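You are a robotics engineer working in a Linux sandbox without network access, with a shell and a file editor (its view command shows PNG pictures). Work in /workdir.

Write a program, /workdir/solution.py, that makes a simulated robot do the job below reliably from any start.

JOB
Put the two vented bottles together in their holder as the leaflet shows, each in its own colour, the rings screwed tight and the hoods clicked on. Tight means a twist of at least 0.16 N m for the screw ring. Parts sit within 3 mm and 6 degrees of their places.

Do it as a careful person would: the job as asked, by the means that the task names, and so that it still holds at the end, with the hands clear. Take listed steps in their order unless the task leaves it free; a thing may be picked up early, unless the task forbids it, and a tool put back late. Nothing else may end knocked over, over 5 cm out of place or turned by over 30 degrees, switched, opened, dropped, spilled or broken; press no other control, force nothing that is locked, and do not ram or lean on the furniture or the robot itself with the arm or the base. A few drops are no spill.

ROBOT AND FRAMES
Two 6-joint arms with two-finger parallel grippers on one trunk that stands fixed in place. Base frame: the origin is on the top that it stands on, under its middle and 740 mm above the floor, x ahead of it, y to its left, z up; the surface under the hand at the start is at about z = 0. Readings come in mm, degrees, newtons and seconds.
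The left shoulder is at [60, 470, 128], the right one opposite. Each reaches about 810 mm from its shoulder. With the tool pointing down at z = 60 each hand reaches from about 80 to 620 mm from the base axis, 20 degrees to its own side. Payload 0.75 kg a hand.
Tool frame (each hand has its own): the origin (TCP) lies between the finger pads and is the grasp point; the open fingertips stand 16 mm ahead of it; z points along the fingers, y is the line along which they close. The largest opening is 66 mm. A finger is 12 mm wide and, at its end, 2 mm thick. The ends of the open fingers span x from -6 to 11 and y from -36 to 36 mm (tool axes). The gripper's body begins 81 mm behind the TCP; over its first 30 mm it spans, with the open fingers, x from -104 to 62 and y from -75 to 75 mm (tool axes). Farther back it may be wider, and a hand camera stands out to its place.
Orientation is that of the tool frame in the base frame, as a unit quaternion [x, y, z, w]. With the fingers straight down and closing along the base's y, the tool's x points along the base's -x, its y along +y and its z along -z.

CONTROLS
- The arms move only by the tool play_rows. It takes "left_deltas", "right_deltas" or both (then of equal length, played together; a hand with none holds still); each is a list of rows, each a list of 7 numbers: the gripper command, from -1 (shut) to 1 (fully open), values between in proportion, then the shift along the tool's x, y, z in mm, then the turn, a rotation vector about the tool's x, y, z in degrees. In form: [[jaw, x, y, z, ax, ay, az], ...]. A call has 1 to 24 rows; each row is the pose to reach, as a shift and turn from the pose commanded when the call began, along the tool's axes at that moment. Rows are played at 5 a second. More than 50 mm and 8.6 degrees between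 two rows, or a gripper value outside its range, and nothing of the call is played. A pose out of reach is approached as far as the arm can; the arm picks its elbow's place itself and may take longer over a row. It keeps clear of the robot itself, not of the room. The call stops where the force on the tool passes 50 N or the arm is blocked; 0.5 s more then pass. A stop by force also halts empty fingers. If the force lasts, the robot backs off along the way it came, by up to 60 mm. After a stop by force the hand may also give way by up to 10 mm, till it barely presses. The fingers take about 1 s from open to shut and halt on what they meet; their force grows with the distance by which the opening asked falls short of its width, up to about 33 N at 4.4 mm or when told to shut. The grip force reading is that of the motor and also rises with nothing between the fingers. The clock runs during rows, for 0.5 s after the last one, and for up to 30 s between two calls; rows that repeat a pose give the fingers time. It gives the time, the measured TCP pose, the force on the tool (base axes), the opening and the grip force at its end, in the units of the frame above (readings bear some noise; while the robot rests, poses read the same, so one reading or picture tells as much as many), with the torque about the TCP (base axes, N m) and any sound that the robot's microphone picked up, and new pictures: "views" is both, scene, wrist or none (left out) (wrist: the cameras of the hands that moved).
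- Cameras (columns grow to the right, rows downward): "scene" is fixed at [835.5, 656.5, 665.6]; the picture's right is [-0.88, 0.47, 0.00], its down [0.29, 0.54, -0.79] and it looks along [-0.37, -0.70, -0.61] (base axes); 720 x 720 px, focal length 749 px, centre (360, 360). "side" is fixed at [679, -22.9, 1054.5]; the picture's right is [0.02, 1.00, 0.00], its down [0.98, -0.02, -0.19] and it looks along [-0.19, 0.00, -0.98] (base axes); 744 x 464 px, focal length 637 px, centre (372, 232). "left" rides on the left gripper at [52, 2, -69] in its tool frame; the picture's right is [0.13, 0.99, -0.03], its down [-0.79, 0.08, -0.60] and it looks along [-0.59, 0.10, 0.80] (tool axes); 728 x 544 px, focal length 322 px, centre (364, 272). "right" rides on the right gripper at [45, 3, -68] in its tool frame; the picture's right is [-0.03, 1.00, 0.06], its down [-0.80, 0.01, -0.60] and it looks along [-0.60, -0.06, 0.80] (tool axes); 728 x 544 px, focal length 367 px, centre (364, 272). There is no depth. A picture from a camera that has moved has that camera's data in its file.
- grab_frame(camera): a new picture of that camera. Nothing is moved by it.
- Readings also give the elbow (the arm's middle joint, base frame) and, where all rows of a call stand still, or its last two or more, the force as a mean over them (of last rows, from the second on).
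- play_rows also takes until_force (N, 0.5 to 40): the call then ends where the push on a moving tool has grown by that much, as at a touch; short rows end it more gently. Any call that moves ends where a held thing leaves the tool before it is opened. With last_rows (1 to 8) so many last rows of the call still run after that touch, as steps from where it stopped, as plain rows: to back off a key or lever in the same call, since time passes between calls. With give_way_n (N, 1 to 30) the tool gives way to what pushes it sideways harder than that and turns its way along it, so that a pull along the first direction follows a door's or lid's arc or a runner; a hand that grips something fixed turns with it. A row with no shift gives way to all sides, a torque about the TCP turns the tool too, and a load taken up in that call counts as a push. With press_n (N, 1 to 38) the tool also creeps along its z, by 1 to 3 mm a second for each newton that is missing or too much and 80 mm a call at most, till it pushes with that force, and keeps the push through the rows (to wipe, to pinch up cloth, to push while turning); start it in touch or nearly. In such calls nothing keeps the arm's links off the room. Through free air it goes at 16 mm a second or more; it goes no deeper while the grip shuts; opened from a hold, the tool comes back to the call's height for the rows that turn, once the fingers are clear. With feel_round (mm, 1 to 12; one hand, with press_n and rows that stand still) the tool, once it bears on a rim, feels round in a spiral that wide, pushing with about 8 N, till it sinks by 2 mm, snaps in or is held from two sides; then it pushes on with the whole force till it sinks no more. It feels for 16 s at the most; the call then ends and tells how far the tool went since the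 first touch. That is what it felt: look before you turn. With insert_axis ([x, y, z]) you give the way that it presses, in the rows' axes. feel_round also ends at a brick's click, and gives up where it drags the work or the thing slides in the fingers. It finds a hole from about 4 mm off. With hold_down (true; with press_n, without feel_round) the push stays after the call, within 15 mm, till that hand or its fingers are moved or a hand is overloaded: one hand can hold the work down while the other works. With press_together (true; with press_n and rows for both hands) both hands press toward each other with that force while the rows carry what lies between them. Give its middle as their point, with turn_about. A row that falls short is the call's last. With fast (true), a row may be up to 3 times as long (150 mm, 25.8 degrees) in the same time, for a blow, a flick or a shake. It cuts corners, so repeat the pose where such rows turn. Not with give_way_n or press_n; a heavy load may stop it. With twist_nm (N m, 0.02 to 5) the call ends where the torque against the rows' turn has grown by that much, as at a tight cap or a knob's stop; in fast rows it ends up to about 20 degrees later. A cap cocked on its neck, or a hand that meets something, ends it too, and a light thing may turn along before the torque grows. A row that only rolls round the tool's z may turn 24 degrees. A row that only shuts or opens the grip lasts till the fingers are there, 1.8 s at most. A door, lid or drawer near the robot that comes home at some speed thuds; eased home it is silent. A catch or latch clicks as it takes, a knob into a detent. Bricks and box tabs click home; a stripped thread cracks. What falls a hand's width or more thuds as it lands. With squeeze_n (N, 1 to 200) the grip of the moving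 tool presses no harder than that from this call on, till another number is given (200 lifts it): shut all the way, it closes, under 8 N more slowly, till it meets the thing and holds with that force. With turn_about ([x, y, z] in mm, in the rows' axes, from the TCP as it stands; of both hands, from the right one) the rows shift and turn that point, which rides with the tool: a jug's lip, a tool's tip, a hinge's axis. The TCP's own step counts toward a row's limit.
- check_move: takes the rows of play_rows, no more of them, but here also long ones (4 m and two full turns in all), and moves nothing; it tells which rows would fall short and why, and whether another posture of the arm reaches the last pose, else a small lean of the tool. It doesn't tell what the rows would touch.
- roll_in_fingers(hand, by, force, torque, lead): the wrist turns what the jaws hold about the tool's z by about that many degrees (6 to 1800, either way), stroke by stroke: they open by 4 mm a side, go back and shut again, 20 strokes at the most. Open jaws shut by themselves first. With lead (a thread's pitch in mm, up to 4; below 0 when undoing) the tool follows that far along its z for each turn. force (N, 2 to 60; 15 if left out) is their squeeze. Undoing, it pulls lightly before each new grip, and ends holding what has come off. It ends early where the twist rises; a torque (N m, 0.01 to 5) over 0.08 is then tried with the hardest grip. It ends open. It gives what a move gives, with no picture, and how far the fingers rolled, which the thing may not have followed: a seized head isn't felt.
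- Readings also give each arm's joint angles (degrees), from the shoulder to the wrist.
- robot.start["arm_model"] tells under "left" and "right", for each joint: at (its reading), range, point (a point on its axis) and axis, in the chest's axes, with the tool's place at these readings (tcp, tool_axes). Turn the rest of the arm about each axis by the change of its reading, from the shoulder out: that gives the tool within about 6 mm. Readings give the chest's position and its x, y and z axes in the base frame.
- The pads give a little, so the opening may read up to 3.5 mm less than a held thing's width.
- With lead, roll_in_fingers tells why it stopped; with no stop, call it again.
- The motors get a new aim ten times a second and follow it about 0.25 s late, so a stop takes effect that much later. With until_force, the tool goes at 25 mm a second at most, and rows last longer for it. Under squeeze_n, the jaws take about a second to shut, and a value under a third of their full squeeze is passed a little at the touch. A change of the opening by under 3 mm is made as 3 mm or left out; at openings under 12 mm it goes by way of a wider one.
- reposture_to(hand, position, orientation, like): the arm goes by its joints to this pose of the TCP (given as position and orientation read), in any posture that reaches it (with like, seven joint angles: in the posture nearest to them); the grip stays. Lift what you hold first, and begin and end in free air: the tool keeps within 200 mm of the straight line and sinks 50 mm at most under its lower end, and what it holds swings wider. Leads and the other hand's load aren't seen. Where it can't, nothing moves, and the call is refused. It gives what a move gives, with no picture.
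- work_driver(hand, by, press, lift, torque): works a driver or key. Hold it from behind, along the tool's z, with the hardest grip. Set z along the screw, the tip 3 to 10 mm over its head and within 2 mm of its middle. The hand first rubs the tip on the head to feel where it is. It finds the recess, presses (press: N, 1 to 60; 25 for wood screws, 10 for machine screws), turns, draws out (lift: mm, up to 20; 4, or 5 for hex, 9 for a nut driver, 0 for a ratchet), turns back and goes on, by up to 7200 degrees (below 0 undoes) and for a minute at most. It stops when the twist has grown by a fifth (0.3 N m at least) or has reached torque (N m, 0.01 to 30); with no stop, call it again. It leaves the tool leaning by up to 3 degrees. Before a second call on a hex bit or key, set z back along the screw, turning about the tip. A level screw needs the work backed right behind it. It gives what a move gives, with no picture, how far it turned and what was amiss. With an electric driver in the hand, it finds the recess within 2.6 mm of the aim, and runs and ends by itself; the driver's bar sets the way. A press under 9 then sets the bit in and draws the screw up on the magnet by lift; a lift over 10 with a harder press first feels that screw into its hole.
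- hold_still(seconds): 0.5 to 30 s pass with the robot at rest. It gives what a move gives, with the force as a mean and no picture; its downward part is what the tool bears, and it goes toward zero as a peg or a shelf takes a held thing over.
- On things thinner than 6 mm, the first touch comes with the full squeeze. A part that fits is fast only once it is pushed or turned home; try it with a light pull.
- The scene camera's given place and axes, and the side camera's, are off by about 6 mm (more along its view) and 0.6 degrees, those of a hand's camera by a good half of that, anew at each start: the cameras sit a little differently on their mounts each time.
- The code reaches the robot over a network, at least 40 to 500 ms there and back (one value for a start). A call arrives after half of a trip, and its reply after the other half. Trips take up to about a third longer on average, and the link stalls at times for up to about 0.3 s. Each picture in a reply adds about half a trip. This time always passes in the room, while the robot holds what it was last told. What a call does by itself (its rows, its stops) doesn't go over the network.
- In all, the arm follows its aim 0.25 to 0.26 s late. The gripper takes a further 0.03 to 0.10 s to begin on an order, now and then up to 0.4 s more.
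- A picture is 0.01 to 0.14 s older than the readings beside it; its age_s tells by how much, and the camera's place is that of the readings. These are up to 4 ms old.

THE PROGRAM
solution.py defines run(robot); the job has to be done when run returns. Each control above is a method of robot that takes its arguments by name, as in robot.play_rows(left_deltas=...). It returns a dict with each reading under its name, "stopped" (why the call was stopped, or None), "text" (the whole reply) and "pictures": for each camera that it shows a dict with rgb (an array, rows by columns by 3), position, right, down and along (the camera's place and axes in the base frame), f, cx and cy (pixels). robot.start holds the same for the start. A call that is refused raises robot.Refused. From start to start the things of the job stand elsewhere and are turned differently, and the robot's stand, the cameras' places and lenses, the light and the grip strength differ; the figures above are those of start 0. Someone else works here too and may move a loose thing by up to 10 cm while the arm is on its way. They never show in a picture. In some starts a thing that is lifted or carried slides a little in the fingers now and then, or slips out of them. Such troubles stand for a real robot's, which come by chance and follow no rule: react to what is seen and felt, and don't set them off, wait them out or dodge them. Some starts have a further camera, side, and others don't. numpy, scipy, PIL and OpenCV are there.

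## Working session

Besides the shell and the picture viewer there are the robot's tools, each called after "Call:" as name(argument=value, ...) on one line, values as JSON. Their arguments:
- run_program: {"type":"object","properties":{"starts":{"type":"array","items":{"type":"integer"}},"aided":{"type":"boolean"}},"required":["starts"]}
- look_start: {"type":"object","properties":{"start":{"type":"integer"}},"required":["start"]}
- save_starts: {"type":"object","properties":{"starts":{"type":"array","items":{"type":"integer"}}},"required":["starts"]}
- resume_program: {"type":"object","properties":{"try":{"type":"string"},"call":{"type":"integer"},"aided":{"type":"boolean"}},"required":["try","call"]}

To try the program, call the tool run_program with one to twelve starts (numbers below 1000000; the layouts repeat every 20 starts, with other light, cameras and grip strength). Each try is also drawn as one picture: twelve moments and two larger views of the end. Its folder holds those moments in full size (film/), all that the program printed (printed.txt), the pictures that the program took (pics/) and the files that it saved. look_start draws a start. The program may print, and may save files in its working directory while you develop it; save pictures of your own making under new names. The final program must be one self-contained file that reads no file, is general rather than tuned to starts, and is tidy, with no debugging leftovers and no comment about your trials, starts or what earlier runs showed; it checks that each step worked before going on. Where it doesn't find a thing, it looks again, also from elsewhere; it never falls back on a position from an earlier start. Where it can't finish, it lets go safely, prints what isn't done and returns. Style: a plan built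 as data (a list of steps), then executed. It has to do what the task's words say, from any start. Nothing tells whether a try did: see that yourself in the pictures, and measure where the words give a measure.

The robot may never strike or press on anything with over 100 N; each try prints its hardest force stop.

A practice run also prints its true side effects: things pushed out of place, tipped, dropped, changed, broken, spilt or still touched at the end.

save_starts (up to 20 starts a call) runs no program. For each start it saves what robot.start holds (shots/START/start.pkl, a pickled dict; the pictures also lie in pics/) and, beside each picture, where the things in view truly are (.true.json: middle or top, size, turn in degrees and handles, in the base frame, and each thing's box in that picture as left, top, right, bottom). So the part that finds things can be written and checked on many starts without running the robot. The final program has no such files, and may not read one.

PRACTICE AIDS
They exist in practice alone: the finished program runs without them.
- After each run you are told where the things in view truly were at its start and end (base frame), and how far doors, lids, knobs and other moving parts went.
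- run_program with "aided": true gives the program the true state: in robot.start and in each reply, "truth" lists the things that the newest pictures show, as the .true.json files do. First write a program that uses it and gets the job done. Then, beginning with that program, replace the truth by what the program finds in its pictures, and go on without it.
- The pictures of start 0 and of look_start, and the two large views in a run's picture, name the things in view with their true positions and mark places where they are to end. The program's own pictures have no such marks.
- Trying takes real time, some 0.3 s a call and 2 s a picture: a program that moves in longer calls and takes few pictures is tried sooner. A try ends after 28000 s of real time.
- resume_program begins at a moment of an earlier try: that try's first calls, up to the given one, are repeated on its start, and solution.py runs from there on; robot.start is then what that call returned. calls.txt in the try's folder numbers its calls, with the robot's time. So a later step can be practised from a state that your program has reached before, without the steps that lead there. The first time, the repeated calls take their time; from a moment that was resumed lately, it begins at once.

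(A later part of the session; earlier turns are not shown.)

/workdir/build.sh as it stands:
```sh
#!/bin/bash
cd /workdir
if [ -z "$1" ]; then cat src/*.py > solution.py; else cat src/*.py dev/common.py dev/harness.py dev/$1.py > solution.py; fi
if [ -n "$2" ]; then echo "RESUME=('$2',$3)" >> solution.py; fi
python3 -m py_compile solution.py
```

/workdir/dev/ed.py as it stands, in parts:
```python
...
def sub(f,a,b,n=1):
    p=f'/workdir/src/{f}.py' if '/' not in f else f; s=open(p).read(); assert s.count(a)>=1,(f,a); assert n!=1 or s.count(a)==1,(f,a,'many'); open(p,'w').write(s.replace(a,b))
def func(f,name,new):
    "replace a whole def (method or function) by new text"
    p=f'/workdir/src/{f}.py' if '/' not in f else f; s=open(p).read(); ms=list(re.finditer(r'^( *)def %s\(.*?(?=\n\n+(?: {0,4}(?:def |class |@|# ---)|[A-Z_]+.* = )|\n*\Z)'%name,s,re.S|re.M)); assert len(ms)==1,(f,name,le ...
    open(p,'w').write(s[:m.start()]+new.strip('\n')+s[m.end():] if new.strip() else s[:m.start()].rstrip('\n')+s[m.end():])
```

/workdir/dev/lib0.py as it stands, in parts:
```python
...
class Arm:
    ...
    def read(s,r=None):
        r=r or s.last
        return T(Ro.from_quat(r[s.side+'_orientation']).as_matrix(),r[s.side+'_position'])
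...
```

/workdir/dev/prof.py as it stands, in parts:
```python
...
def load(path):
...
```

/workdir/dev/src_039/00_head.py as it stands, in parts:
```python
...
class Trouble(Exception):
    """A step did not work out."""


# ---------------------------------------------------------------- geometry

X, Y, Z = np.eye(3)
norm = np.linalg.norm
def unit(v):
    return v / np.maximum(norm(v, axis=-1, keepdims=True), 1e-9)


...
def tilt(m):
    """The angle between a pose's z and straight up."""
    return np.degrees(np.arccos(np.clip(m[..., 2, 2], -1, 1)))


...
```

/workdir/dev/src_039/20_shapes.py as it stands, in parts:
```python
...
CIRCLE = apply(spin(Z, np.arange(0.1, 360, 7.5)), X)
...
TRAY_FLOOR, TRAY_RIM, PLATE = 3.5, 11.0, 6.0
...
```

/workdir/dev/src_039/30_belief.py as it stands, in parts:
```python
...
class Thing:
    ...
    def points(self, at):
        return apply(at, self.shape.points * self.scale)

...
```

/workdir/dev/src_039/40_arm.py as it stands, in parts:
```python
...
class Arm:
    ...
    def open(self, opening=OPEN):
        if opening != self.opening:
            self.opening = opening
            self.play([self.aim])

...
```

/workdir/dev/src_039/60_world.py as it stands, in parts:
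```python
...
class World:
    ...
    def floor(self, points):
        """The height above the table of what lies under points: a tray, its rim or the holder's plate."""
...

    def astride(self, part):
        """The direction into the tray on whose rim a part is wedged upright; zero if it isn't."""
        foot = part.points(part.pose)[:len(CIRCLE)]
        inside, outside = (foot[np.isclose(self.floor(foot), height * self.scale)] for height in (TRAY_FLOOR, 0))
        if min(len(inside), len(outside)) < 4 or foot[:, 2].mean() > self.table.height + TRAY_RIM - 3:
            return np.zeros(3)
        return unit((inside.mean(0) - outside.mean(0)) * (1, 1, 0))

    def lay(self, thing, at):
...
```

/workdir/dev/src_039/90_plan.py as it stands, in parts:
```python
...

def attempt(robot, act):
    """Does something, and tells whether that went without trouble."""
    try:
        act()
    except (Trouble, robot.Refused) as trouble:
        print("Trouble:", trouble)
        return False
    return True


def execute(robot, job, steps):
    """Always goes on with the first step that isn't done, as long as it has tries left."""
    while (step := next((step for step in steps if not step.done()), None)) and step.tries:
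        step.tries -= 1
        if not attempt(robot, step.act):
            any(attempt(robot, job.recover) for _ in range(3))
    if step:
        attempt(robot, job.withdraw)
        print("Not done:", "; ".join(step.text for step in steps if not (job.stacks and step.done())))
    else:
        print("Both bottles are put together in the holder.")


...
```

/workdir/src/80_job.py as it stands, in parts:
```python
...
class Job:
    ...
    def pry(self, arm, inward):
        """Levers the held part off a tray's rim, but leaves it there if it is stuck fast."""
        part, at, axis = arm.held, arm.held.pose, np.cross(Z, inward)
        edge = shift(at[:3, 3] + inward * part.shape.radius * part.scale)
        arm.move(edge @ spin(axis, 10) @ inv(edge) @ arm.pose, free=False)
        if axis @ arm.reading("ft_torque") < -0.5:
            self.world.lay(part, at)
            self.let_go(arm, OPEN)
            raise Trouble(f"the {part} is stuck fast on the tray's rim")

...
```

Call:
run_program(starts=[130,131,132,133,134,135,136,137,138,139])

```text
start 130: the program ran to its end; ended at 994 s after 633 calls; force stops 0; side effects: none; picture: runs/039_start130/film.png
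truly, at the start (base frame, mm): twin bottle holder middle [444.0, -7.0, 9.0], turned 93.0 degrees; vented bottle middle [385.0, 364.0, 46.0], turned -100.0 degrees; vent tube middle [490.0, -316.0, 39.0], turned 72.0 degrees; latex teat middle [473.0, -231.0, 17.0], turned -144.0 degrees; vented bottle middle [478.0, -381.0, 46.0], turned -124.0 degrees; vent tube middle [569.0, 324.0, 7.0], turned -176.0 degrees; latex teat middle [409.0, 194.0, 17.0], turned 93.0 degrees; screw ring middle [548.0, -225.0, 8.0], turned 140.0 degrees; bottle hood middle [465.0, 326.0, 17.0], turned -172.0 degrees; screw ring middle [486.0, 230.0, 8.0], turned 168.0 degrees; bottle hood middle [556.0, -317.0, 17.0], turned -152.0 degrees; leaflet middle [216.0, 17.0, 126.0], turned 100.0 degrees; bottle parts tray middle [449.0, 279.0, 18.0], turned 93.0 degrees
truly, at the end (base frame, mm): twin bottle holder middle [435.0, -12.0, 9.0], turned 91.0 degrees; vented bottle middle [436.0, -69.0, 51.0], turned 78.0 degrees; vent tube middle [436.0, -69.0, 71.0], turned -37.0 degrees; latex teat middle [436.0, -69.0, 121.0], turned 52.0 degrees; vented bottle middle [433.0, 45.0, 51.0], turned 154.0 degrees; vent tube middle [433.0, 45.0, 71.0], turned -60.0 degrees; latex teat middle [433.0, 45.0, 121.0], turned -38.0 degrees; screw ring middle [436.0, -69.0, 101.0], turned -64.0 degrees; bottle hood middle [436.0, -69.0, 126.0], turned 100.0 degrees; screw ring middle [433.0, 45.0, 101.0], turned -49.0 degrees; bottle hood middle [433.0, 45.0, 126.0], turned -107.0 degrees; bottle parts tray middle [449.0, 279.0, 18.0], turned 93.0 degrees; bottle parts tray middle [526.0, -292.0, 18.0], turned 103.0 degrees; leaflet middle [216.0, 17.0, 126.0], turned 100.0 degrees
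Trouble: the latex teat has moved
Both bottles are put together in the holder.

start 131: the program ran to its end; ended at 1009 s after 557 calls; force stops 0; side effects: vb tray orange was pushed out of place; picture: runs/039_start131/film.png
truly, at the start (base frame, mm): twin bottle holder middle [411.0, 8.0, 15.0], turned 91.0 degrees; vented bottle middle [424.0, -376.0, 51.0], turned -77.0 degrees; vent tube middle [402.0, -308.0, 44.0], turned -35.0 degrees; latex teat middle [429.0, -238.0, 22.0], turned -125.0 degrees; vented bottle middle [401.0, 363.0, 51.0], turned -20.0 degrees; vent tube middle [463.0, 285.0, 16.0], turned -74.0 degrees; latex teat middle [385.0, 211.0, 22.0], turned 91.0 degrees; screw ring middle [504.0, -248.0, 13.0], turned -25.0 degrees; bottle hood middle [516.0, -328.0, 22.0], turned 111.0 degrees; screw ring middle [521.0, 276.0, 14.0], turned 1.0 degrees; bottle hood middle [564.0, 379.0, 19.0], turned -91.0 degrees; leaflet middle [189.0, -50.0, 132.0], turned 89.0 degrees; bottle parts tray middle [427.0, 293.0, 23.0], turned 91.0 degrees; bottle parts tray middle [465.0, -300.0, 23.0], turned 85.0 degrees
truly, at the end (base frame, mm): twin bottle holder middle [377.0, -39.0, 15.0], turned 81.0 degrees; vented bottle middle [376.0, -89.0, 60.0], turned 82.0 degrees; vent tube middle [381.0, -86.0, 79.0], turned 170.0 degrees; latex teat middle [391.0, -79.0, 127.0], turned 92.0 degrees; vented bottle middle [391.0, -42.0, 33.0], turned 77.0 degrees; vent tube middle [425.0, -49.0, 22.0], turned 60.0 degrees; latex teat middle [461.0, -92.0, 11.0], turned 155.0 degrees; screw ring middle [386.0, -82.0, 108.0], turned 137.0 degrees; bottle hood middle [515.0, -346.0, 22.0], turned 114.0 degrees; screw ring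 middle [388.0, 217.0, 15.0], turned 93.0 degrees; bottle hood middle [564.0, 379.0, 19.0], turned -91.0 degrees; bottle parts tray middle [462.0, -321.0, 23.0], turned 88.0 degrees; bottle parts tray middle [374.0, 124.0, 40.0], turned -177.0 degrees; leaflet middle [157.0, -44.0, 132.0], turned 94.0 degrees
Trouble: the orange ring is stuck fast on the tray's rim
Trouble: the orange ring is stuck fast on the tray's rim
Trouble: the orange ring is stuck fast on the tray's rim
Trouble: the orange ring is stuck fast on the tray's rim
Trouble: the orange ring is stuck fast on the tray's rim
Trouble: the holder has moved
Trouble: no posture to seat the orange ring
Trouble: the holder has moved
Not done: fit the left ring; screw the left ring tight; fit the right hood; click the right hood on; fit the left hood; click the left hood on; check the bottles with the hands clear

start 132: the program ran to its end; ended at 1112 s after 689 calls; force stops 0; side effects: none; picture: runs/039_start132/film.png
truly, at the start (base frame, mm): twin bottle holder middle [491.0, -38.0, 12.0], turned -73.0 degrees; vented bottle middle [504.0, -393.0, 48.0], turned 70.0 degrees; vent tube middle [475.0, -307.0, 41.0], turned -159.0 degrees; latex teat middle [485.0, -234.0, 20.0], turned 86.0 degrees; vented bottle middle [382.0, 321.0, 48.0], turned -47.0 degrees; vent tube middle [595.0, 259.0, 10.0], turned -35.0 degrees; latex teat middle [403.0, 169.0, 20.0], turned 94.0 degrees; screw ring middle [570.0, -266.0, 11.0], turned -48.0 degrees; bottle hood middle [432.0, 280.0, 20.0], turned -141.0 degrees; screw ring middle [501.0, 168.0, 11.0], turned 174.0 degrees; bottle hood middle [581.0, -340.0, 20.0], turned -41.0 degrees; leaflet middle [230.0, 23.0, 130.0],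 turned 97.0 degrees; bottle parts tray middle [439.0, 252.0, 20.0], turned 94.0 degrees; bottle parts tray middle [523.0, -324.0, 20.0], turned 98.0 degrees
truly, at the end (base frame, mm): twin bottle holder middle [483.0, -34.0, 12.0], turned -71.0 degrees; vented bottle middle [501.0, -86.0, 52.0], turned 163.0 degrees; vent tube middle [501.0, -86.0, 72.0], turned -75.0 degrees; latex teat middle [501.0, -86.0, 121.0], turned 145.0 degrees; vented bottle middle [465.0, 19.0, 52.0], turned 37.0 degrees; vent tube middle [465.0, 19.0, 72.0], turned 116.0 degrees; latex teat middle [465.0, 19.0, 121.0], turned -146.0 degrees; screw ring middle [501.0, -86.0, 101.0], turned 110.0 degrees; bottle hood middle [501.0, -86.0, 125.0], turned -46.0 degrees; screw ring middle [465.0, 19.0, 101.0], turned 115.0 degrees; bottle hood middle [465.0, 19.0, 125.0], turned 9.0 degrees; bottle parts tray middle [436.0, 252.0, 20.0], turned 94.0 degrees; bottle parts tray middle [523.0, -324.0, 20.0], turned 98.0 degrees; leaflet middle [230.0, 23.0, 130.0], turned 97.0 degrees
Trouble: the latex teat has moved
Trouble: the teal hood does not sit in its place
Both bottles are put together in the holder.

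start 133: the program ran to its end; ended at 1112 s after 629 calls; force stops 0; side effects: none; picture: runs/039_start133/film.png
truly, at the start (base frame, mm): twin bottle holder middle [453.0, -45.0, 10.0], turned 86.0 degrees; vented bottle middle [518.0, 271.0, 47.0], turned -48.0 degrees; vent tube middle [391.0, -328.0, 41.0], turned -20.0 degrees; latex teat middle [412.0, -242.0, 18.0], turned 86.0 degrees; vented bottle middle [386.0, -394.0, 47.0], turned -6.0 degrees; vent tube middle [575.0, 359.0, 14.0], turned 49.0 degrees; latex teat middle [502.0, 161.0, 18.0], turned 115.0 degrees; screw ring middle [496.0, -260.0, 8.0], turned 116.0 degrees; bottle hood middle [471.0, -387.0, 18.0], turned 77.0 degrees; screw ring middle [607.0, 154.0, 8.0], turned 43.0 degrees; bottle hood middle [599.0, 280.0, 18.0], turned -116.0 degrees; bottle parts tray middle [451.0, -331.0, 18.0], turned 86.0 degrees; leaflet middle [231.0, -45.0, 126.0], turned 85.0 degrees
truly, at the end (base frame, mm): twin bottle holder middle [448.0, -42.0, 10.0], turned 86.0 degrees; vented bottle middle [445.0, -99.0, 52.0], turned 13.0 degrees; vent tube middle [445.0, -100.0, 73.0], turned 138.0 degrees; latex teat middle [445.0, -99.0, 125.0], turned -120.0 degrees; vented bottle middle [453.0, 16.0, 52.0], turned 107.0 degrees; vent tube middle [452.0, 16.0, 73.0], turned 85.0 degrees; latex teat middle [452.0, 16.0, 125.0], turned -125.0 degrees; screw ring middle [445.0, -99.0, 104.0], turned -55.0 degrees; bottle hood middle [445.0, -99.0, 130.0], turned 126.0 degrees; screw ring middle [453.0, 16.0, 104.0], turned 155.0 degrees; bottle hood middle [453.0, 16.0, 130.0], turned -127.0 degrees; bottle parts tray middle [451.0, -331.0, 18.0], turned 86.0 degrees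; bottle parts tray middle [549.0, 228.0, 18.0], turned 92.0 degrees; leaflet middle [231.0, -45.0, 126.0], turned 85.0 degrees
Trouble: the latex teat has moved
Both bottles are put together in the holder.

start 134: the program ran to its end; ended at 1062 s after 643 calls; force stops 0; side effects: none; picture: runs/039_start134/film.png
truly, at the start (base frame, mm): twin bottle holder middle [502.0, 1.0, 12.0], turned -100.0 degrees; vented bottle middle [430.0, -425.0, 50.0], turned 88.0 degrees; vent tube middle [459.0, -345.0, 43.0], turned 178.0 degrees; latex teat middle [465.0, -268.0, 20.0], turned -52.0 degrees; vented bottle middle [482.0, 308.0, 50.0], turned 45.0 degrees; vent tube middle [577.0, 370.0, 14.0], turned -92.0 degrees; latex teat middle [465.0, 182.0, 20.0], turned 86.0 degrees; screw ring middle [555.0, 211.0, 11.0], turned -154.0 degrees; bottle hood middle [546.0, -373.0, 20.0], turned 163.0 degrees; screw ring middle [535.0, -282.0, 11.0], turned 10.0 degrees; bottle hood middle [657.0, 309.0, 16.0], turned 67.0 degrees; leaflet middle [264.0, 6.0, 129.0], turned 81.0 degrees; bottle parts tray middle [506.0, -339.0, 21.0], turned 80.0 degrees
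truly, at the end (base frame, mm): twin bottle holder middle [495.0, 5.0, 12.0], turned -99.0 degrees; vented bottle middle [486.0, -52.0, 55.0], turned 49.0 degrees; vent tube middle [486.0, -53.0, 76.0], turned 139.0 degrees; latex teat middle [487.0, -53.0, 128.0], turned -88.0 degrees; vented bottle middle [504.0, 63.0, 55.0], turned -89.0 degrees; vent tube middle [504.0, 64.0, 76.0], turned -135.0 degrees; latex teat middle [504.0, 63.0, 128.0], turned -32.0 degrees; screw ring middle [486.0, -52.0, 107.0], turned 102.0 degrees; bottle hood middle [486.0, -52.0, 133.0], turned -161.0 degrees; screw ring middle [504.0, 63.0, 107.0], turned 174.0 degrees; bottle hood middle [504.0, 63.0, 133.0], turned 37.0 degrees; bottle parts tray middle [506.0, -339.0, 21.0], turned 80.0 degrees; bottle parts tray middle [515.0, 265.0, 21.0], turned 86.0 degrees; leaflet middle [264.0, 6.0, 129.0], turned 81.0 degrees
Both bottles are put together in the holder.

start 135: the program ran to its end; ended at 953 s after 604 calls; force stops 0; side effects: none; picture: runs/039_start135/film.png
truly, at the start (base frame, mm): twin bottle holder middle [480.0, -60.0, 11.0], turned 107.0 degrees; vented bottle middle [393.0, 319.0, 46.0], turned -73.0 degrees; vent tube middle [432.0, -376.0, 40.0], turned 103.0 degrees; latex teat middle [433.0, -301.0, 18.0], turned -87.0 degrees; vented bottle middle [475.0, -460.0, 46.0], turned -46.0 degrees; vent tube middle [576.0, 272.0, 9.0], turned 163.0 degrees; latex teat middle [414.0, 173.0, 18.0], turned -23.0 degrees; screw ring middle [524.0, -334.0, 10.0], turned 18.0 degrees; bottle hood middle [552.0, -415.0, 18.0], turned 1.0 degrees; screw ring middle [495.0, 188.0, 10.0], turned -123.0 degrees; bottle hood middle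 [474.0, 312.0, 18.0], turned -93.0 degrees; leaflet middle [211.0, -63.0, 129.0], turned 99.0 degrees; bottle parts tray middle [446.0, 242.0, 19.0], turned 88.0 degrees; bottle parts tray middle [491.0, -370.0, 19.0], turned 102.0 degrees
truly, at the end (base frame, mm): twin bottle holder middle [475.0, -56.0, 11.0], turned 109.0 degrees; vented bottle middle [492.0, -108.0, 50.0], turned 168.0 degrees; vent tube middle [492.0, -108.0, 69.0], turned 61.0 degrees; latex teat middle [492.0, -107.0, 117.0], turned -138.0 degrees; vented bottle middle [457.0, -5.0, 50.0], turned -88.0 degrees; vent tube middle [457.0, -4.0, 69.0], turned -20.0 degrees; latex teat middle [457.0, -5.0, 117.0], turned -83.0 degrees; screw ring middle [492.0, -108.0, 98.0], turned 109.0 degrees; bottle hood middle [492.0, -108.0, 122.0], turned 61.0 degrees; screw ring middle [457.0, -5.0, 98.0], turned 178.0 degrees; bottle hood middle [457.0, -5.0, 122.0], turned -73.0 degrees; bottle parts tray middle [446.0, 242.0, 19.0], turned 88.0 degrees; bottle parts tray middle [491.0, -370.0, 19.0], turned 102.0 degrees; leaflet middle [211.0, -63.0, 129.0], turned 99.0 degrees
Both bottles are put together in the holder.

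start 136: the program ran to its end; ended at 998 s after 615 calls; force stops 0; side effects: none; picture: runs/039_start136/film.png
truly, at the start (base frame, mm): twin bottle holder middle [443.0, -13.0, 10.0], turned 95.0 degrees; vented bottle middle [369.0, 354.0, 46.0], turned 124.0 degrees; vent tube middle [427.0, -299.0, 40.0], turned -54.0 degrees; latex teat middle [437.0, -217.0, 18.0], turned 95.0 degrees; vented bottle middle [459.0, -387.0, 46.0], turned 97.0 degrees; vent tube middle [395.0, 245.0, 40.0], turned 62.0 degrees; latex teat middle [401.0, 187.0, 18.0], turned 95.0 degrees; screw ring middle [462.0, 219.0, 9.0], turned 20.0 degrees; bottle hood middle [526.0, -360.0, 18.0], turned -153.0 degrees; screw ring middle [521.0, -215.0, 9.0], turned -157.0 degrees; bottle hood middle [485.0, 327.0, 18.0], turned 71.0 degrees; leaflet middle [214.0, 10.0, 127.0], turned 104.0 degrees; bottle parts tray middle [488.0, -295.0, 18.0], turned 95.0 degrees; bottle parts tray middle [437.0, 273.0, 18.0], turned 95.0 degrees
truly, at the end (base frame, mm): twin bottle holder middle [429.0, -4.0, 10.0], turned 100.0 degrees; vented bottle middle [438.0, -59.0, 51.0], turned 37.0 degrees; vent tube middle [438.0, -59.0, 71.0], turned -145.0 degrees; latex teat middle [439.0, -59.0, 121.0], turned -13.0 degrees; vented bottle middle [419.0, 52.0, 51.0], turned 69.0 degrees; vent tube middle [419.0, 52.0, 71.0], turned 4.0 degrees; latex teat middle [419.0, 52.0, 121.0], turned 8.0 degrees; screw ring middle [438.0, -59.0, 101.0], turned -130.0 degrees; bottle hood middle [438.0, -59.0, 126.0], turned -104.0 degrees; screw ring middle [419.0, 52.0, 101.0], turned 114.0 degrees; bottle hood middle [419.0, 52.0, 126.0], turned -68.0 degrees; bottle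 parts tray middle [437.0, 273.0, 18.0], turned 95.0 degrees; bottle parts tray middle [488.0, -295.0, 18.0], turned 95.0 degrees; leaflet middle [214.0, 10.0, 127.0], turned 104.0 degrees
Both bottles are put together in the holder.

start 137: the program ran to its end; ended at 931 s after 611 calls; force stops 0; side effects: none; picture: runs/039_start137/film.png
truly, at the start (base frame, mm): twin bottle holder middle [429.0, 56.0, 8.0], turned 96.0 degrees; vented bottle middle [372.0, 423.0, 43.0], turned 116.0 degrees; vent tube middle [492.0, -205.0, 37.0], turned -147.0 degrees; latex teat middle [466.0, -151.0, 16.0], turned -1.0 degrees; vented bottle middle [452.0, -302.0, 43.0], turned 172.0 degrees; vent tube middle [395.0, 314.0, 37.0], turned 4.0 degrees; latex teat middle [395.0, 262.0, 16.0], turned 101.0 degrees; screw ring middle [487.0, 277.0, 7.0], turned -105.0 degrees; bottle hood middle [531.0, -282.0, 16.0], turned 100.0 degrees; screw ring middle [553.0, -203.0, 7.0], turned -12.0 degrees; bottle hood middle [495.0, 365.0, 16.0], turned 97.0 degrees; leaflet middle [211.0, 88.0, 126.0], turned 90.0 degrees; bottle parts tray middle [515.0, -224.0, 16.0], turned 90.0 degrees; bottle parts tray middle [439.0, 335.0, 16.0], turned 98.0 degrees
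truly, at the end (base frame, mm): twin bottle holder middle [427.0, 55.0, 8.0], turned 96.0 degrees; vented bottle middle [432.0, 0.0, 48.0], turned -17.0 degrees; vent tube middle [433.0, 1.0, 67.0], turned 73.0 degrees; latex teat middle [433.0, 0.0, 116.0], turned -143.0 degrees; vented bottle middle [422.0, 110.0, 48.0], turned 94.0 degrees; vent tube middle [422.0, 111.0, 67.0], turned -127.0 degrees; latex teat middle [421.0, 111.0, 116.0], turned -39.0 degrees; screw ring middle [432.0, 0.0, 97.0], turned 150.0 degrees; bottle hood middle [432.0, 0.0, 121.0], turned 153.0 degrees; screw ring middle [422.0, 110.0, 97.0], turned -139.0 degrees; bottle hood middle [422.0, 110.0, 121.0], turned 21.0 degrees; bottle parts tray middle [439.0, 335.0, 16.0], turned 98.0 degrees; bottle parts tray middle [515.0, -224.0, 16.0], turned 90.0 degrees; leaflet middle [211.0, 88.0, 126.0], turned 90.0 degrees
Trouble: the teal bottle has moved
Both bottles are put together in the holder.

start 138: the program ran to its end; ended at 1131 s after 678 calls; force stops 0; side effects: none; picture: runs/039_start138/film.png
truly, at the start (base frame, mm): twin bottle holder middle [424.0, 52.0, 15.0], turned 93.0 degrees; vented bottle middle [436.0, -382.0, 53.0], turned 71.0 degrees; vent tube middle [449.0, -273.0, 46.0], turned 100.0 degrees; latex teat middle [433.0, -179.0, 23.0], turned -146.0 degrees; vented bottle middle [357.0, 415.0, 53.0], turned 76.0 degrees; vent tube middle [544.0, 392.0, 18.0], turned 116.0 degrees; latex teat middle [385.0, 234.0, 23.0], turned 93.0 degrees; screw ring middle [485.0, 277.0, 13.0], turned -1.0 degrees; bottle hood middle [434.0, 432.0, 23.0], turned -1.0 degrees; screw ring middle [512.0, -218.0, 13.0], turned -160.0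 degrees; bottle hood middle [532.0, -318.0, 23.0], turned -102.0 degrees; bottle parts tray middle [426.0, 324.0, 23.0], turned 93.0 degrees; leaflet middle [194.0, 55.0, 131.0], turned 98.0 degrees; bottle parts tray middle [481.0, -284.0, 23.0], turned 90.0 degrees
truly, at the end (base frame, mm): twin bottle holder middle [422.0, 50.0, 15.0], turned 93.0 degrees; vented bottle middle [425.0, -10.0, 58.0], turned 14.0 degrees; vent tube middle [425.0, -9.0, 79.0], turned 18.0 degrees; latex teat middle [426.0, -10.0, 132.0], turned 125.0 degrees; vented bottle middle [419.0, 110.0, 58.0], turned -29.0 degrees; vent tube middle [419.0, 110.0, 79.0], turned -62.0 degrees; latex teat middle [419.0, 110.0, 132.0], turned -77.0 degrees; screw ring middle [425.0, -10.0, 111.0], turned -127.0 degrees; bottle hood middle [425.0, -10.0, 138.0], turned 1.0 degrees; screw ring middle [419.0, 110.0, 111.0], turned 134.0 degrees; bottle hood middle [419.0, 110.0, 138.0], turned -85.0 degrees; bottle parts tray middle [427.0, 324.0, 23.0], turned 93.0 degrees; bottle parts tray middle [481.0, -284.0, 23.0], turned 90.0 degrees; leaflet middle [194.0, 55.0, 131.0], turned 98.0 degrees
Trouble: the blue vent does not go in
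Trouble: the latex teat has moved
Both bottles are put together in the holder.

start 139: the program ran to its end; ended at 996 s after 668 calls; force stops 0; side effects: none; picture: runs/039_start139/film.png
truly, at the start (base frame, mm): twin bottle holder middle [437.0, -59.0, 9.0], turned 91.0 degrees; vented bottle middle [375.0, 298.0, 47.0], turned -152.0 degrees; vent tube middle [407.0, -383.0, 40.0], turned -115.0 degrees; latex teat middle [412.0, -290.0, 17.0], turned -3.0 degrees; vented bottle middle [414.0, -472.0, 47.0], turned -52.0 degrees; vent tube middle [549.0, 290.0, 12.0], turned 63.0 degrees; latex teat middle [386.0, 134.0, 17.0], turned 91.0 degrees; screw ring middle [506.0, -284.0, 7.0], turned 90.0 degrees; bottle hood middle [528.0, -388.0, 17.0], turned 114.0 degrees; screw ring middle [446.0, 208.0, 7.0], turned 96.0 degrees; bottle hood middle [487.0, 268.0, 17.0], turned -109.0 degrees; leaflet middle [192.0, -106.0, 125.0], turned 88.0 degrees; bottle parts tray middle [429.0, 221.0, 18.0], turned 91.0 degrees; bottle parts tray middle [468.0, -369.0, 18.0], turned 97.0 degrees
truly, at the end (base frame, mm): twin bottle holder middle [434.0, -57.0, 9.0], turned 92.0 degrees; vented bottle middle [436.0, -114.0, 52.0], turned -164.0 degrees; vent tube middle [435.0, -114.0, 72.0], turned -122.0 degrees; latex teat middle [435.0, -114.0, 125.0], turned -24.0 degrees; vented bottle middle [432.0, 1.0, 52.0], turned -25.0 degrees; vent tube middle [432.0, 1.0, 72.0], turned 95.0 degrees; latex teat middle [431.0, 1.0, 125.0], turned 124.0 degrees; screw ring middle [436.0, -114.0, 104.0], turned -94.0 degrees; bottle hood middle [436.0, -114.0, 130.0], turned 160.0 degrees; screw ring middle [432.0, 1.0, 104.0], turned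 38.0 degrees; bottle hood middle [432.0, 1.0, 130.0], turned -159.0 degrees; bottle parts tray middle [468.0, -369.0, 18.0], turned 97.0 degrees; bottle parts tray middle [429.0, 221.0, 18.0], turned 91.0 degrees; leaflet middle [192.0, -106.0, 125.0], turned 88.0 degrees
Both bottles are put together in the holder.
```

```bash
cd /workdir; ls runs/039_start131 runs/039_start131/pics | head -8; sed -n '470,520p' runs/039_start131/calls.txt | cut -c1-110
```

```text
runs/039_start131:
calls.txt
film
film.png
pics
printed.txt
solution.py

470 805.3 s play_rows
471 805.4 s grab_frame
472 807.4 s play_rows
473 808.5 s play_rows
474 809.9 s play_rows
475 811.6 s play_rows
476 811.7 s grab_frame
477 817.1 s play_rows
478 818.3 s play_rows
479 818.5 s grab_frame
480 818.7 s grab_frame
481 823.4 s play_rows
482 824.4 s play_rows
483 825.6 s play_rows
484 829.0 s play_rows
485 832.0 s play_rows
486 832.1 s grab_frame
487 836.3 s play_rows
488 839.7 s play_rows
489 839.9 s grab_frame
490 844.1 s play_rows
491 847.6 s play_rows
492 847.8 s grab_frame
493 858.1 s play_rows
494 863.6 s play_rows
495 863.8 s grab_frame
496 867.6 s play_rows
497 871.1 s play_rows
498 871.2 s grab_frame
499 875.1 s play_rows
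500 878.6 s play_rows
501 878.8 s grab_frame
502 881.0 s grab_frame
503 883.2 s play_rows
504 887.1 s play_rows
505 889.4 s play_rows
506 890.5 s play_rows
507 893.2 s play_rows
508 897.0 s play_rows
509 901.1 s play_rows
510 905.0 s play_rows
511 910.6 s play_rows
512 913.9 s play_rows
513 914.0 s grab_frame
514 916.2 s play_rows
515 916.4 s grab_frame
516 918.7 s play_rows
517 919.7 s play_rows
518 920.8 s play_rows
519 921.8 s play_rows
520 922.9 s play_rows
```

View /workdir/runs/039_start131/film.png

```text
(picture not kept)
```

```bash
cd /workdir && sed -n '400,472p' runs/039_start131/calls.txt | awk '{printf "%s:%s%.1f ", $1, substr($4,1,1), $2-t; t=$2} END{print ""}'; python3 - <<'E'
import pickle,re
for run in ('026_start71','031_start91'):
    R={n:r for n,_,r,_ in pickle.load(open(f'runs/{run}/replies.pkl','rb'))}
    L=open(f'runs/{run}/my.txt').read().split('\n'); shut=None
    for l in L:
        if '  shut' in l: shut=int(l.split()[0])
        if 'stuck' in l: print(run,shut,[(R[k]['left_ft_torque'],R[k]['left_wrist_force']) for k in (shut,shut+1)])
E
```

```text
400:g690.6 401:p2.1 402:p1.1 403:p2.6 404:g0.2 405:g0.2 406:g0.5 407:g0.2 408:p4.9 409:p4.2 410:p4.0 411:p1.1 412:p3.5 413:g0.1 414:p1.7 415:g0.1 416:p2.1 417:p1.5 418:p1.7 419:p0.8 420:p1.1 421:p2.7 422:p2.6 423:p3.1 424:g0.1 425:p1.7 426:g0.1 427:p2.0 428:p1.5 429:p1.6 430:p0.9 431:p1.2 432:p2.7 433:p2.7 434:p3.0 435:g0.1 436:p1.6 437:g0.2 438:p2.0 439:p1.4 440:p1.6 441:p0.9 442:p1.1 443:p2.6 444:p2.7 445:p3.0 446:g0.1 447:p1.9 448:g0.1 449:p2.0 450:p1.7 451:p1.6 452:p0.9 453:p1.0 454:p2.7 455:p2.6 456:p3.0 457:g0.1 458:p1.7 459:g0.2 460:p2.0 461:p1.0 462:p1.5 463:p1.6 464:p0.9 465:p1.1 466:p2.6 467:p2.7 468:p3.1 469:g0.1 470:p1.7 471:g0.1 472:p2.0 
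026_start71 376 [([-0.09, -0.05, -0.01], [3.1, -1.7, -0.2]), ([-0.03, 0.9, -0.01], [9.0, -3.0, 2.9])]
026_start71 390 [([0.1, 0.13, 0.01], [1.5, -0.5, -0.4]), ([0.05, 1.0, -0.23], [5.5, -0.8, 3.3])]
026_start71 400 [([0.05, 0.06, -0.05], [0.6, 0.4, 2.7]), ([0.02, 0.86, -0.04], [8.2, -1.2, 2.4])]
026_start71 411 [([0.05, -0.09, 0.01], [0.3, -0.2, 1.1]), ([-0.13, 2.1, -0.03], [7.1, -1.8, 9.2])]
026_start71 425 [([0.09, 0.05, -0.02], [1.7, -1.0, 0.3]), ([-0.02, 0.9, -0.03], [7.8, -1.7, 2.0])]
026_start71 440 [([-0.03, -0.03, 0.06], [0.4, -0.5, -0.2]), ([0.03, 0.93, -0.06], [5.6, -0.5, 3.7])]
026_start71 452 [([-0.05, -0.05, 0.01], [1.3, 0.0, -0.9]), ([0.01, 0.88, -0.05], [8.6, -2.0, 2.1])]
026_start71 463 [([0.13, 0.14, -0.01], [1.6, -0.7, 3.7]), ([0.01, 0.87, -0.11], [7.4, -1.6, 1.4])]
031_start91 381 [([-0.1, 0.04, -0.07], [-1.3, 0.6, 2.5]), ([0.27, 2.34, -0.05], [6.3, -0.9, 10.0])]
031_start91 392 [([-0.02, 0.03, -0.12], [1.7, -0.2, 2.5]), ([0.0, 1.14, -0.03], [7.9, -3.4, 2.7])]
031_start91 403 [([0.02, -0.13, 0.04], [2.8, -0.4, 0.5]), ([-0.05, 1.04, -0.03], [7.8, -1.6, 2.9])]
031_start91 414 [([-0.03, 0.03, 0.11], [0.7, -0.4, 3.0]), ([0.0, 1.13, -0.02], [7.4, -1.3, 3.3])]
031_start91 425 [([-0.17, 0.0, -0.1], [-2.8, 1.9, 3.0]), ([0.03, 1.34, -0.07], [4.0, -0.1, 5.9])]
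031_start91 437 [([0.05, -0.06, 0.02], [-1.4, 1.1, 0.0]), ([-0.03, 1.03, -0.04], [8.0, -1.5, 2.0])]
031_start91 451 [([-0.01, 0.02, 0.0], [0.3, 0.3, 0.0]), ([0.0, 1.06, -0.06], [8.0, -1.4, 2.4])]
031_start91 462 [([0.14, 0.15, -0.09], [1.5, -1.2, 2.1]), ([-0.07, 1.18, 0.0], [7.5, -2.6, 2.2])]
```

```bash
cd /workdir/dev && python3 - <<'E'
from ed import *
sub('00_head','''    """A step did not work out."""
''','''    """A step did not work out."""


class Stuck(Trouble):
    """A part can't be moved without force, so trying again is of no use."""
''')
func('60_world','astride','''    def astride(self, part):
        """The direction into the tray across whose rim a part stands; zero if it doesn't."""
        foot = part.points(part.pose)[:len(CIRCLE)]
        inside, outside = (foot[np.isclose(self.floor(foot), height * self.scale)] for height in (TRAY_FLOOR, 0))
        if min(len(inside), len(outside)) < 4 or tilt(part.pose) > 15:
            return np.zeros(3)
        return unit((inside.mean(0) - outside.mean(0)) * (1, 1, 0))
''')
sub('80_job','''raise Trouble(f"the {part} is stuck fast''','''raise Stuck(f"the {part} is stuck fast''')
func('90_plan','attempt','''def attempt(robot, act):
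    """Does something. Returns the trouble that it ran into, if any."""
    try:
        act()
    except (Trouble, robot.Refused) as trouble:
        print("Trouble:", trouble)
        return trouble
''')
sub('90_plan','''        if not attempt(robot, step.act):
            any(attempt(robot, job.recover) for _ in range(3))
''','''        if trouble := attempt(robot, step.act):
            for _ in range(3):
                if not attempt(robot, job.recover):
                    break
        if isinstance(trouble, Stuck):
            break
''')
E
sed -n 33,66p ../src/90_plan.py; cd ..; ls runs/039_start132/pics | tail -60 | tr '\n' ' '; cat dev/last.py
```

```text
    return steps + [Step("slide the holder back", partial(job.slide, homeward=True), job.at_home),
                    Step("check the bottles with the hands clear", job.inspect, lambda: job.inspected)]


def attempt(robot, act):
    """Does something. Returns the trouble that it ran into, if any."""
    try:
        act()
    except (Trouble, robot.Refused) as trouble:
        print("Trouble:", trouble)
        return trouble


def execute(robot, job, steps):
    """Always goes on with the first step that isn't done, as long as it has tries left."""
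    while (step := next((step for step in steps if not step.done()), None)) and step.tries:
        step.tries -= 1
        if trouble := attempt(robot, step.act):
            for _ in range(3):
                if not attempt(robot, job.recover):
                    break
        if isinstance(trouble, Stuck):
            break
    if step:
        attempt(robot, job.withdraw)
        print("Not done:", "; ".join(step.text for step in steps if not (job.stacks and step.done())))
    else:
        print("Both bottles are put together in the holder.")


def run(robot):
    job = Job(robot)
    execute(robot, job, plan(job))
670_right.json 670_right.png 676_left.json 676_left.png 677_right.json 677_right.png 681_left.json 681_left.png 682_right.json 682_right.png 683_left.json 683_left.png 684_right.json 684_right.png 688_left.json 688_left.png 689_right.json 689_right.png 691_left.json 691_left.png 708_right.json 708_right.png 710_right.json 710_right.png 721_left.json 721_left.png 722_right.json 722_right.png 723_left.json 723_left.png 724_right.json 724_right.png 725_left.json 725_left.png 726_right.json 726_right.png 727_left.json 727_left.png 728_right.json 728_right.png 729_left.json 729_left.png 730_right.json 730_right.png 731_left.json 731_left.png 732_right.json 732_right.png 733_left.json 733_left.png 734_right.json 734_right.png 735_left.json 735_left.png 736_right.json 736_right.png 737_left.json 737_left.png 738_right.json 738_right.png "last.py RUN a b [scale] [cols]: the program's pictures number a..b (python slice of the sorted list) -> v/a.png"
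import cv2,glob,sys,numpy as np
fs=sorted(glob.glob(f'/workdir/runs/{sys.argv[1]}/pics/*.png'))[int(sys.argv[2]):int(sys.argv[3]) or None]; k=float(sys.argv[4]); c=int(sys.argv[5]); ims=[]
for f in fs:
    im=cv2.resize(cv2.imread(f)[60:544,150:580],None,fx=k,fy=k,interpolation=cv2.INTER_AREA); cv2.putText(im,f.split('/')[-1][:5],(3,14),0,.5,(0,0,255),2); ims.append(im)
ims+=[ims[0]*0]*(-len(ims)%c); cv2.imwrite('/workdir/v/a.png',np.vstack([np.hstack(ims[i:i+c]) for i in range(0,len(ims),c)]))
```

```bash
cd /workdir && sed -i 's/cv2.resize(cv2.imread(f)\[60:544,150:580\],None,fx=k,fy=k,/cv2.resize(cv2.imread(f)[0:484,150:580],(int(430*k),int(484*k)),/' dev/last.py && python3 dev/last.py 039_start132 -72 -36 0.38 9
```

```text
(no output)
```

View /workdir/v/a.png

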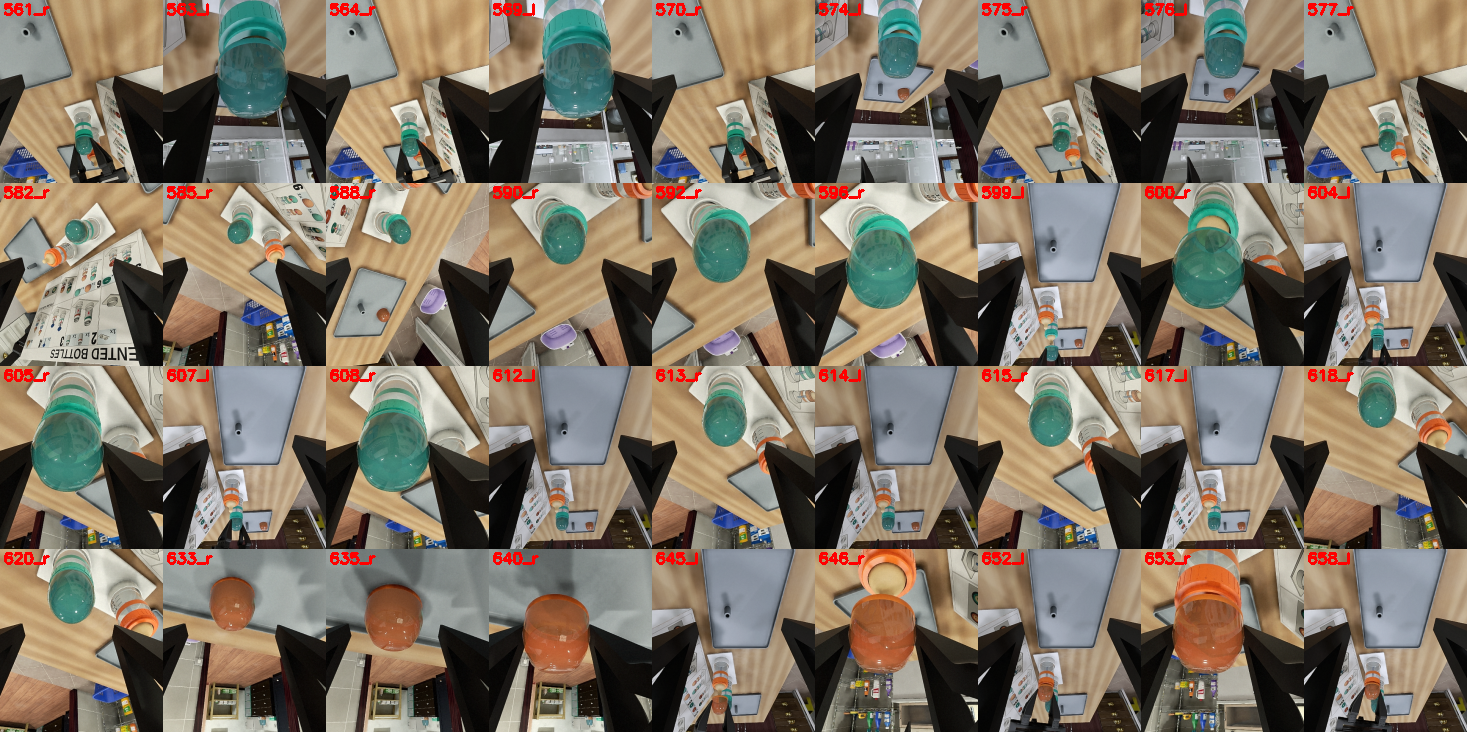

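```bash
cd /workdir && ./build.sh && cp -r src dev/src_040
```

```text
(no output)
```

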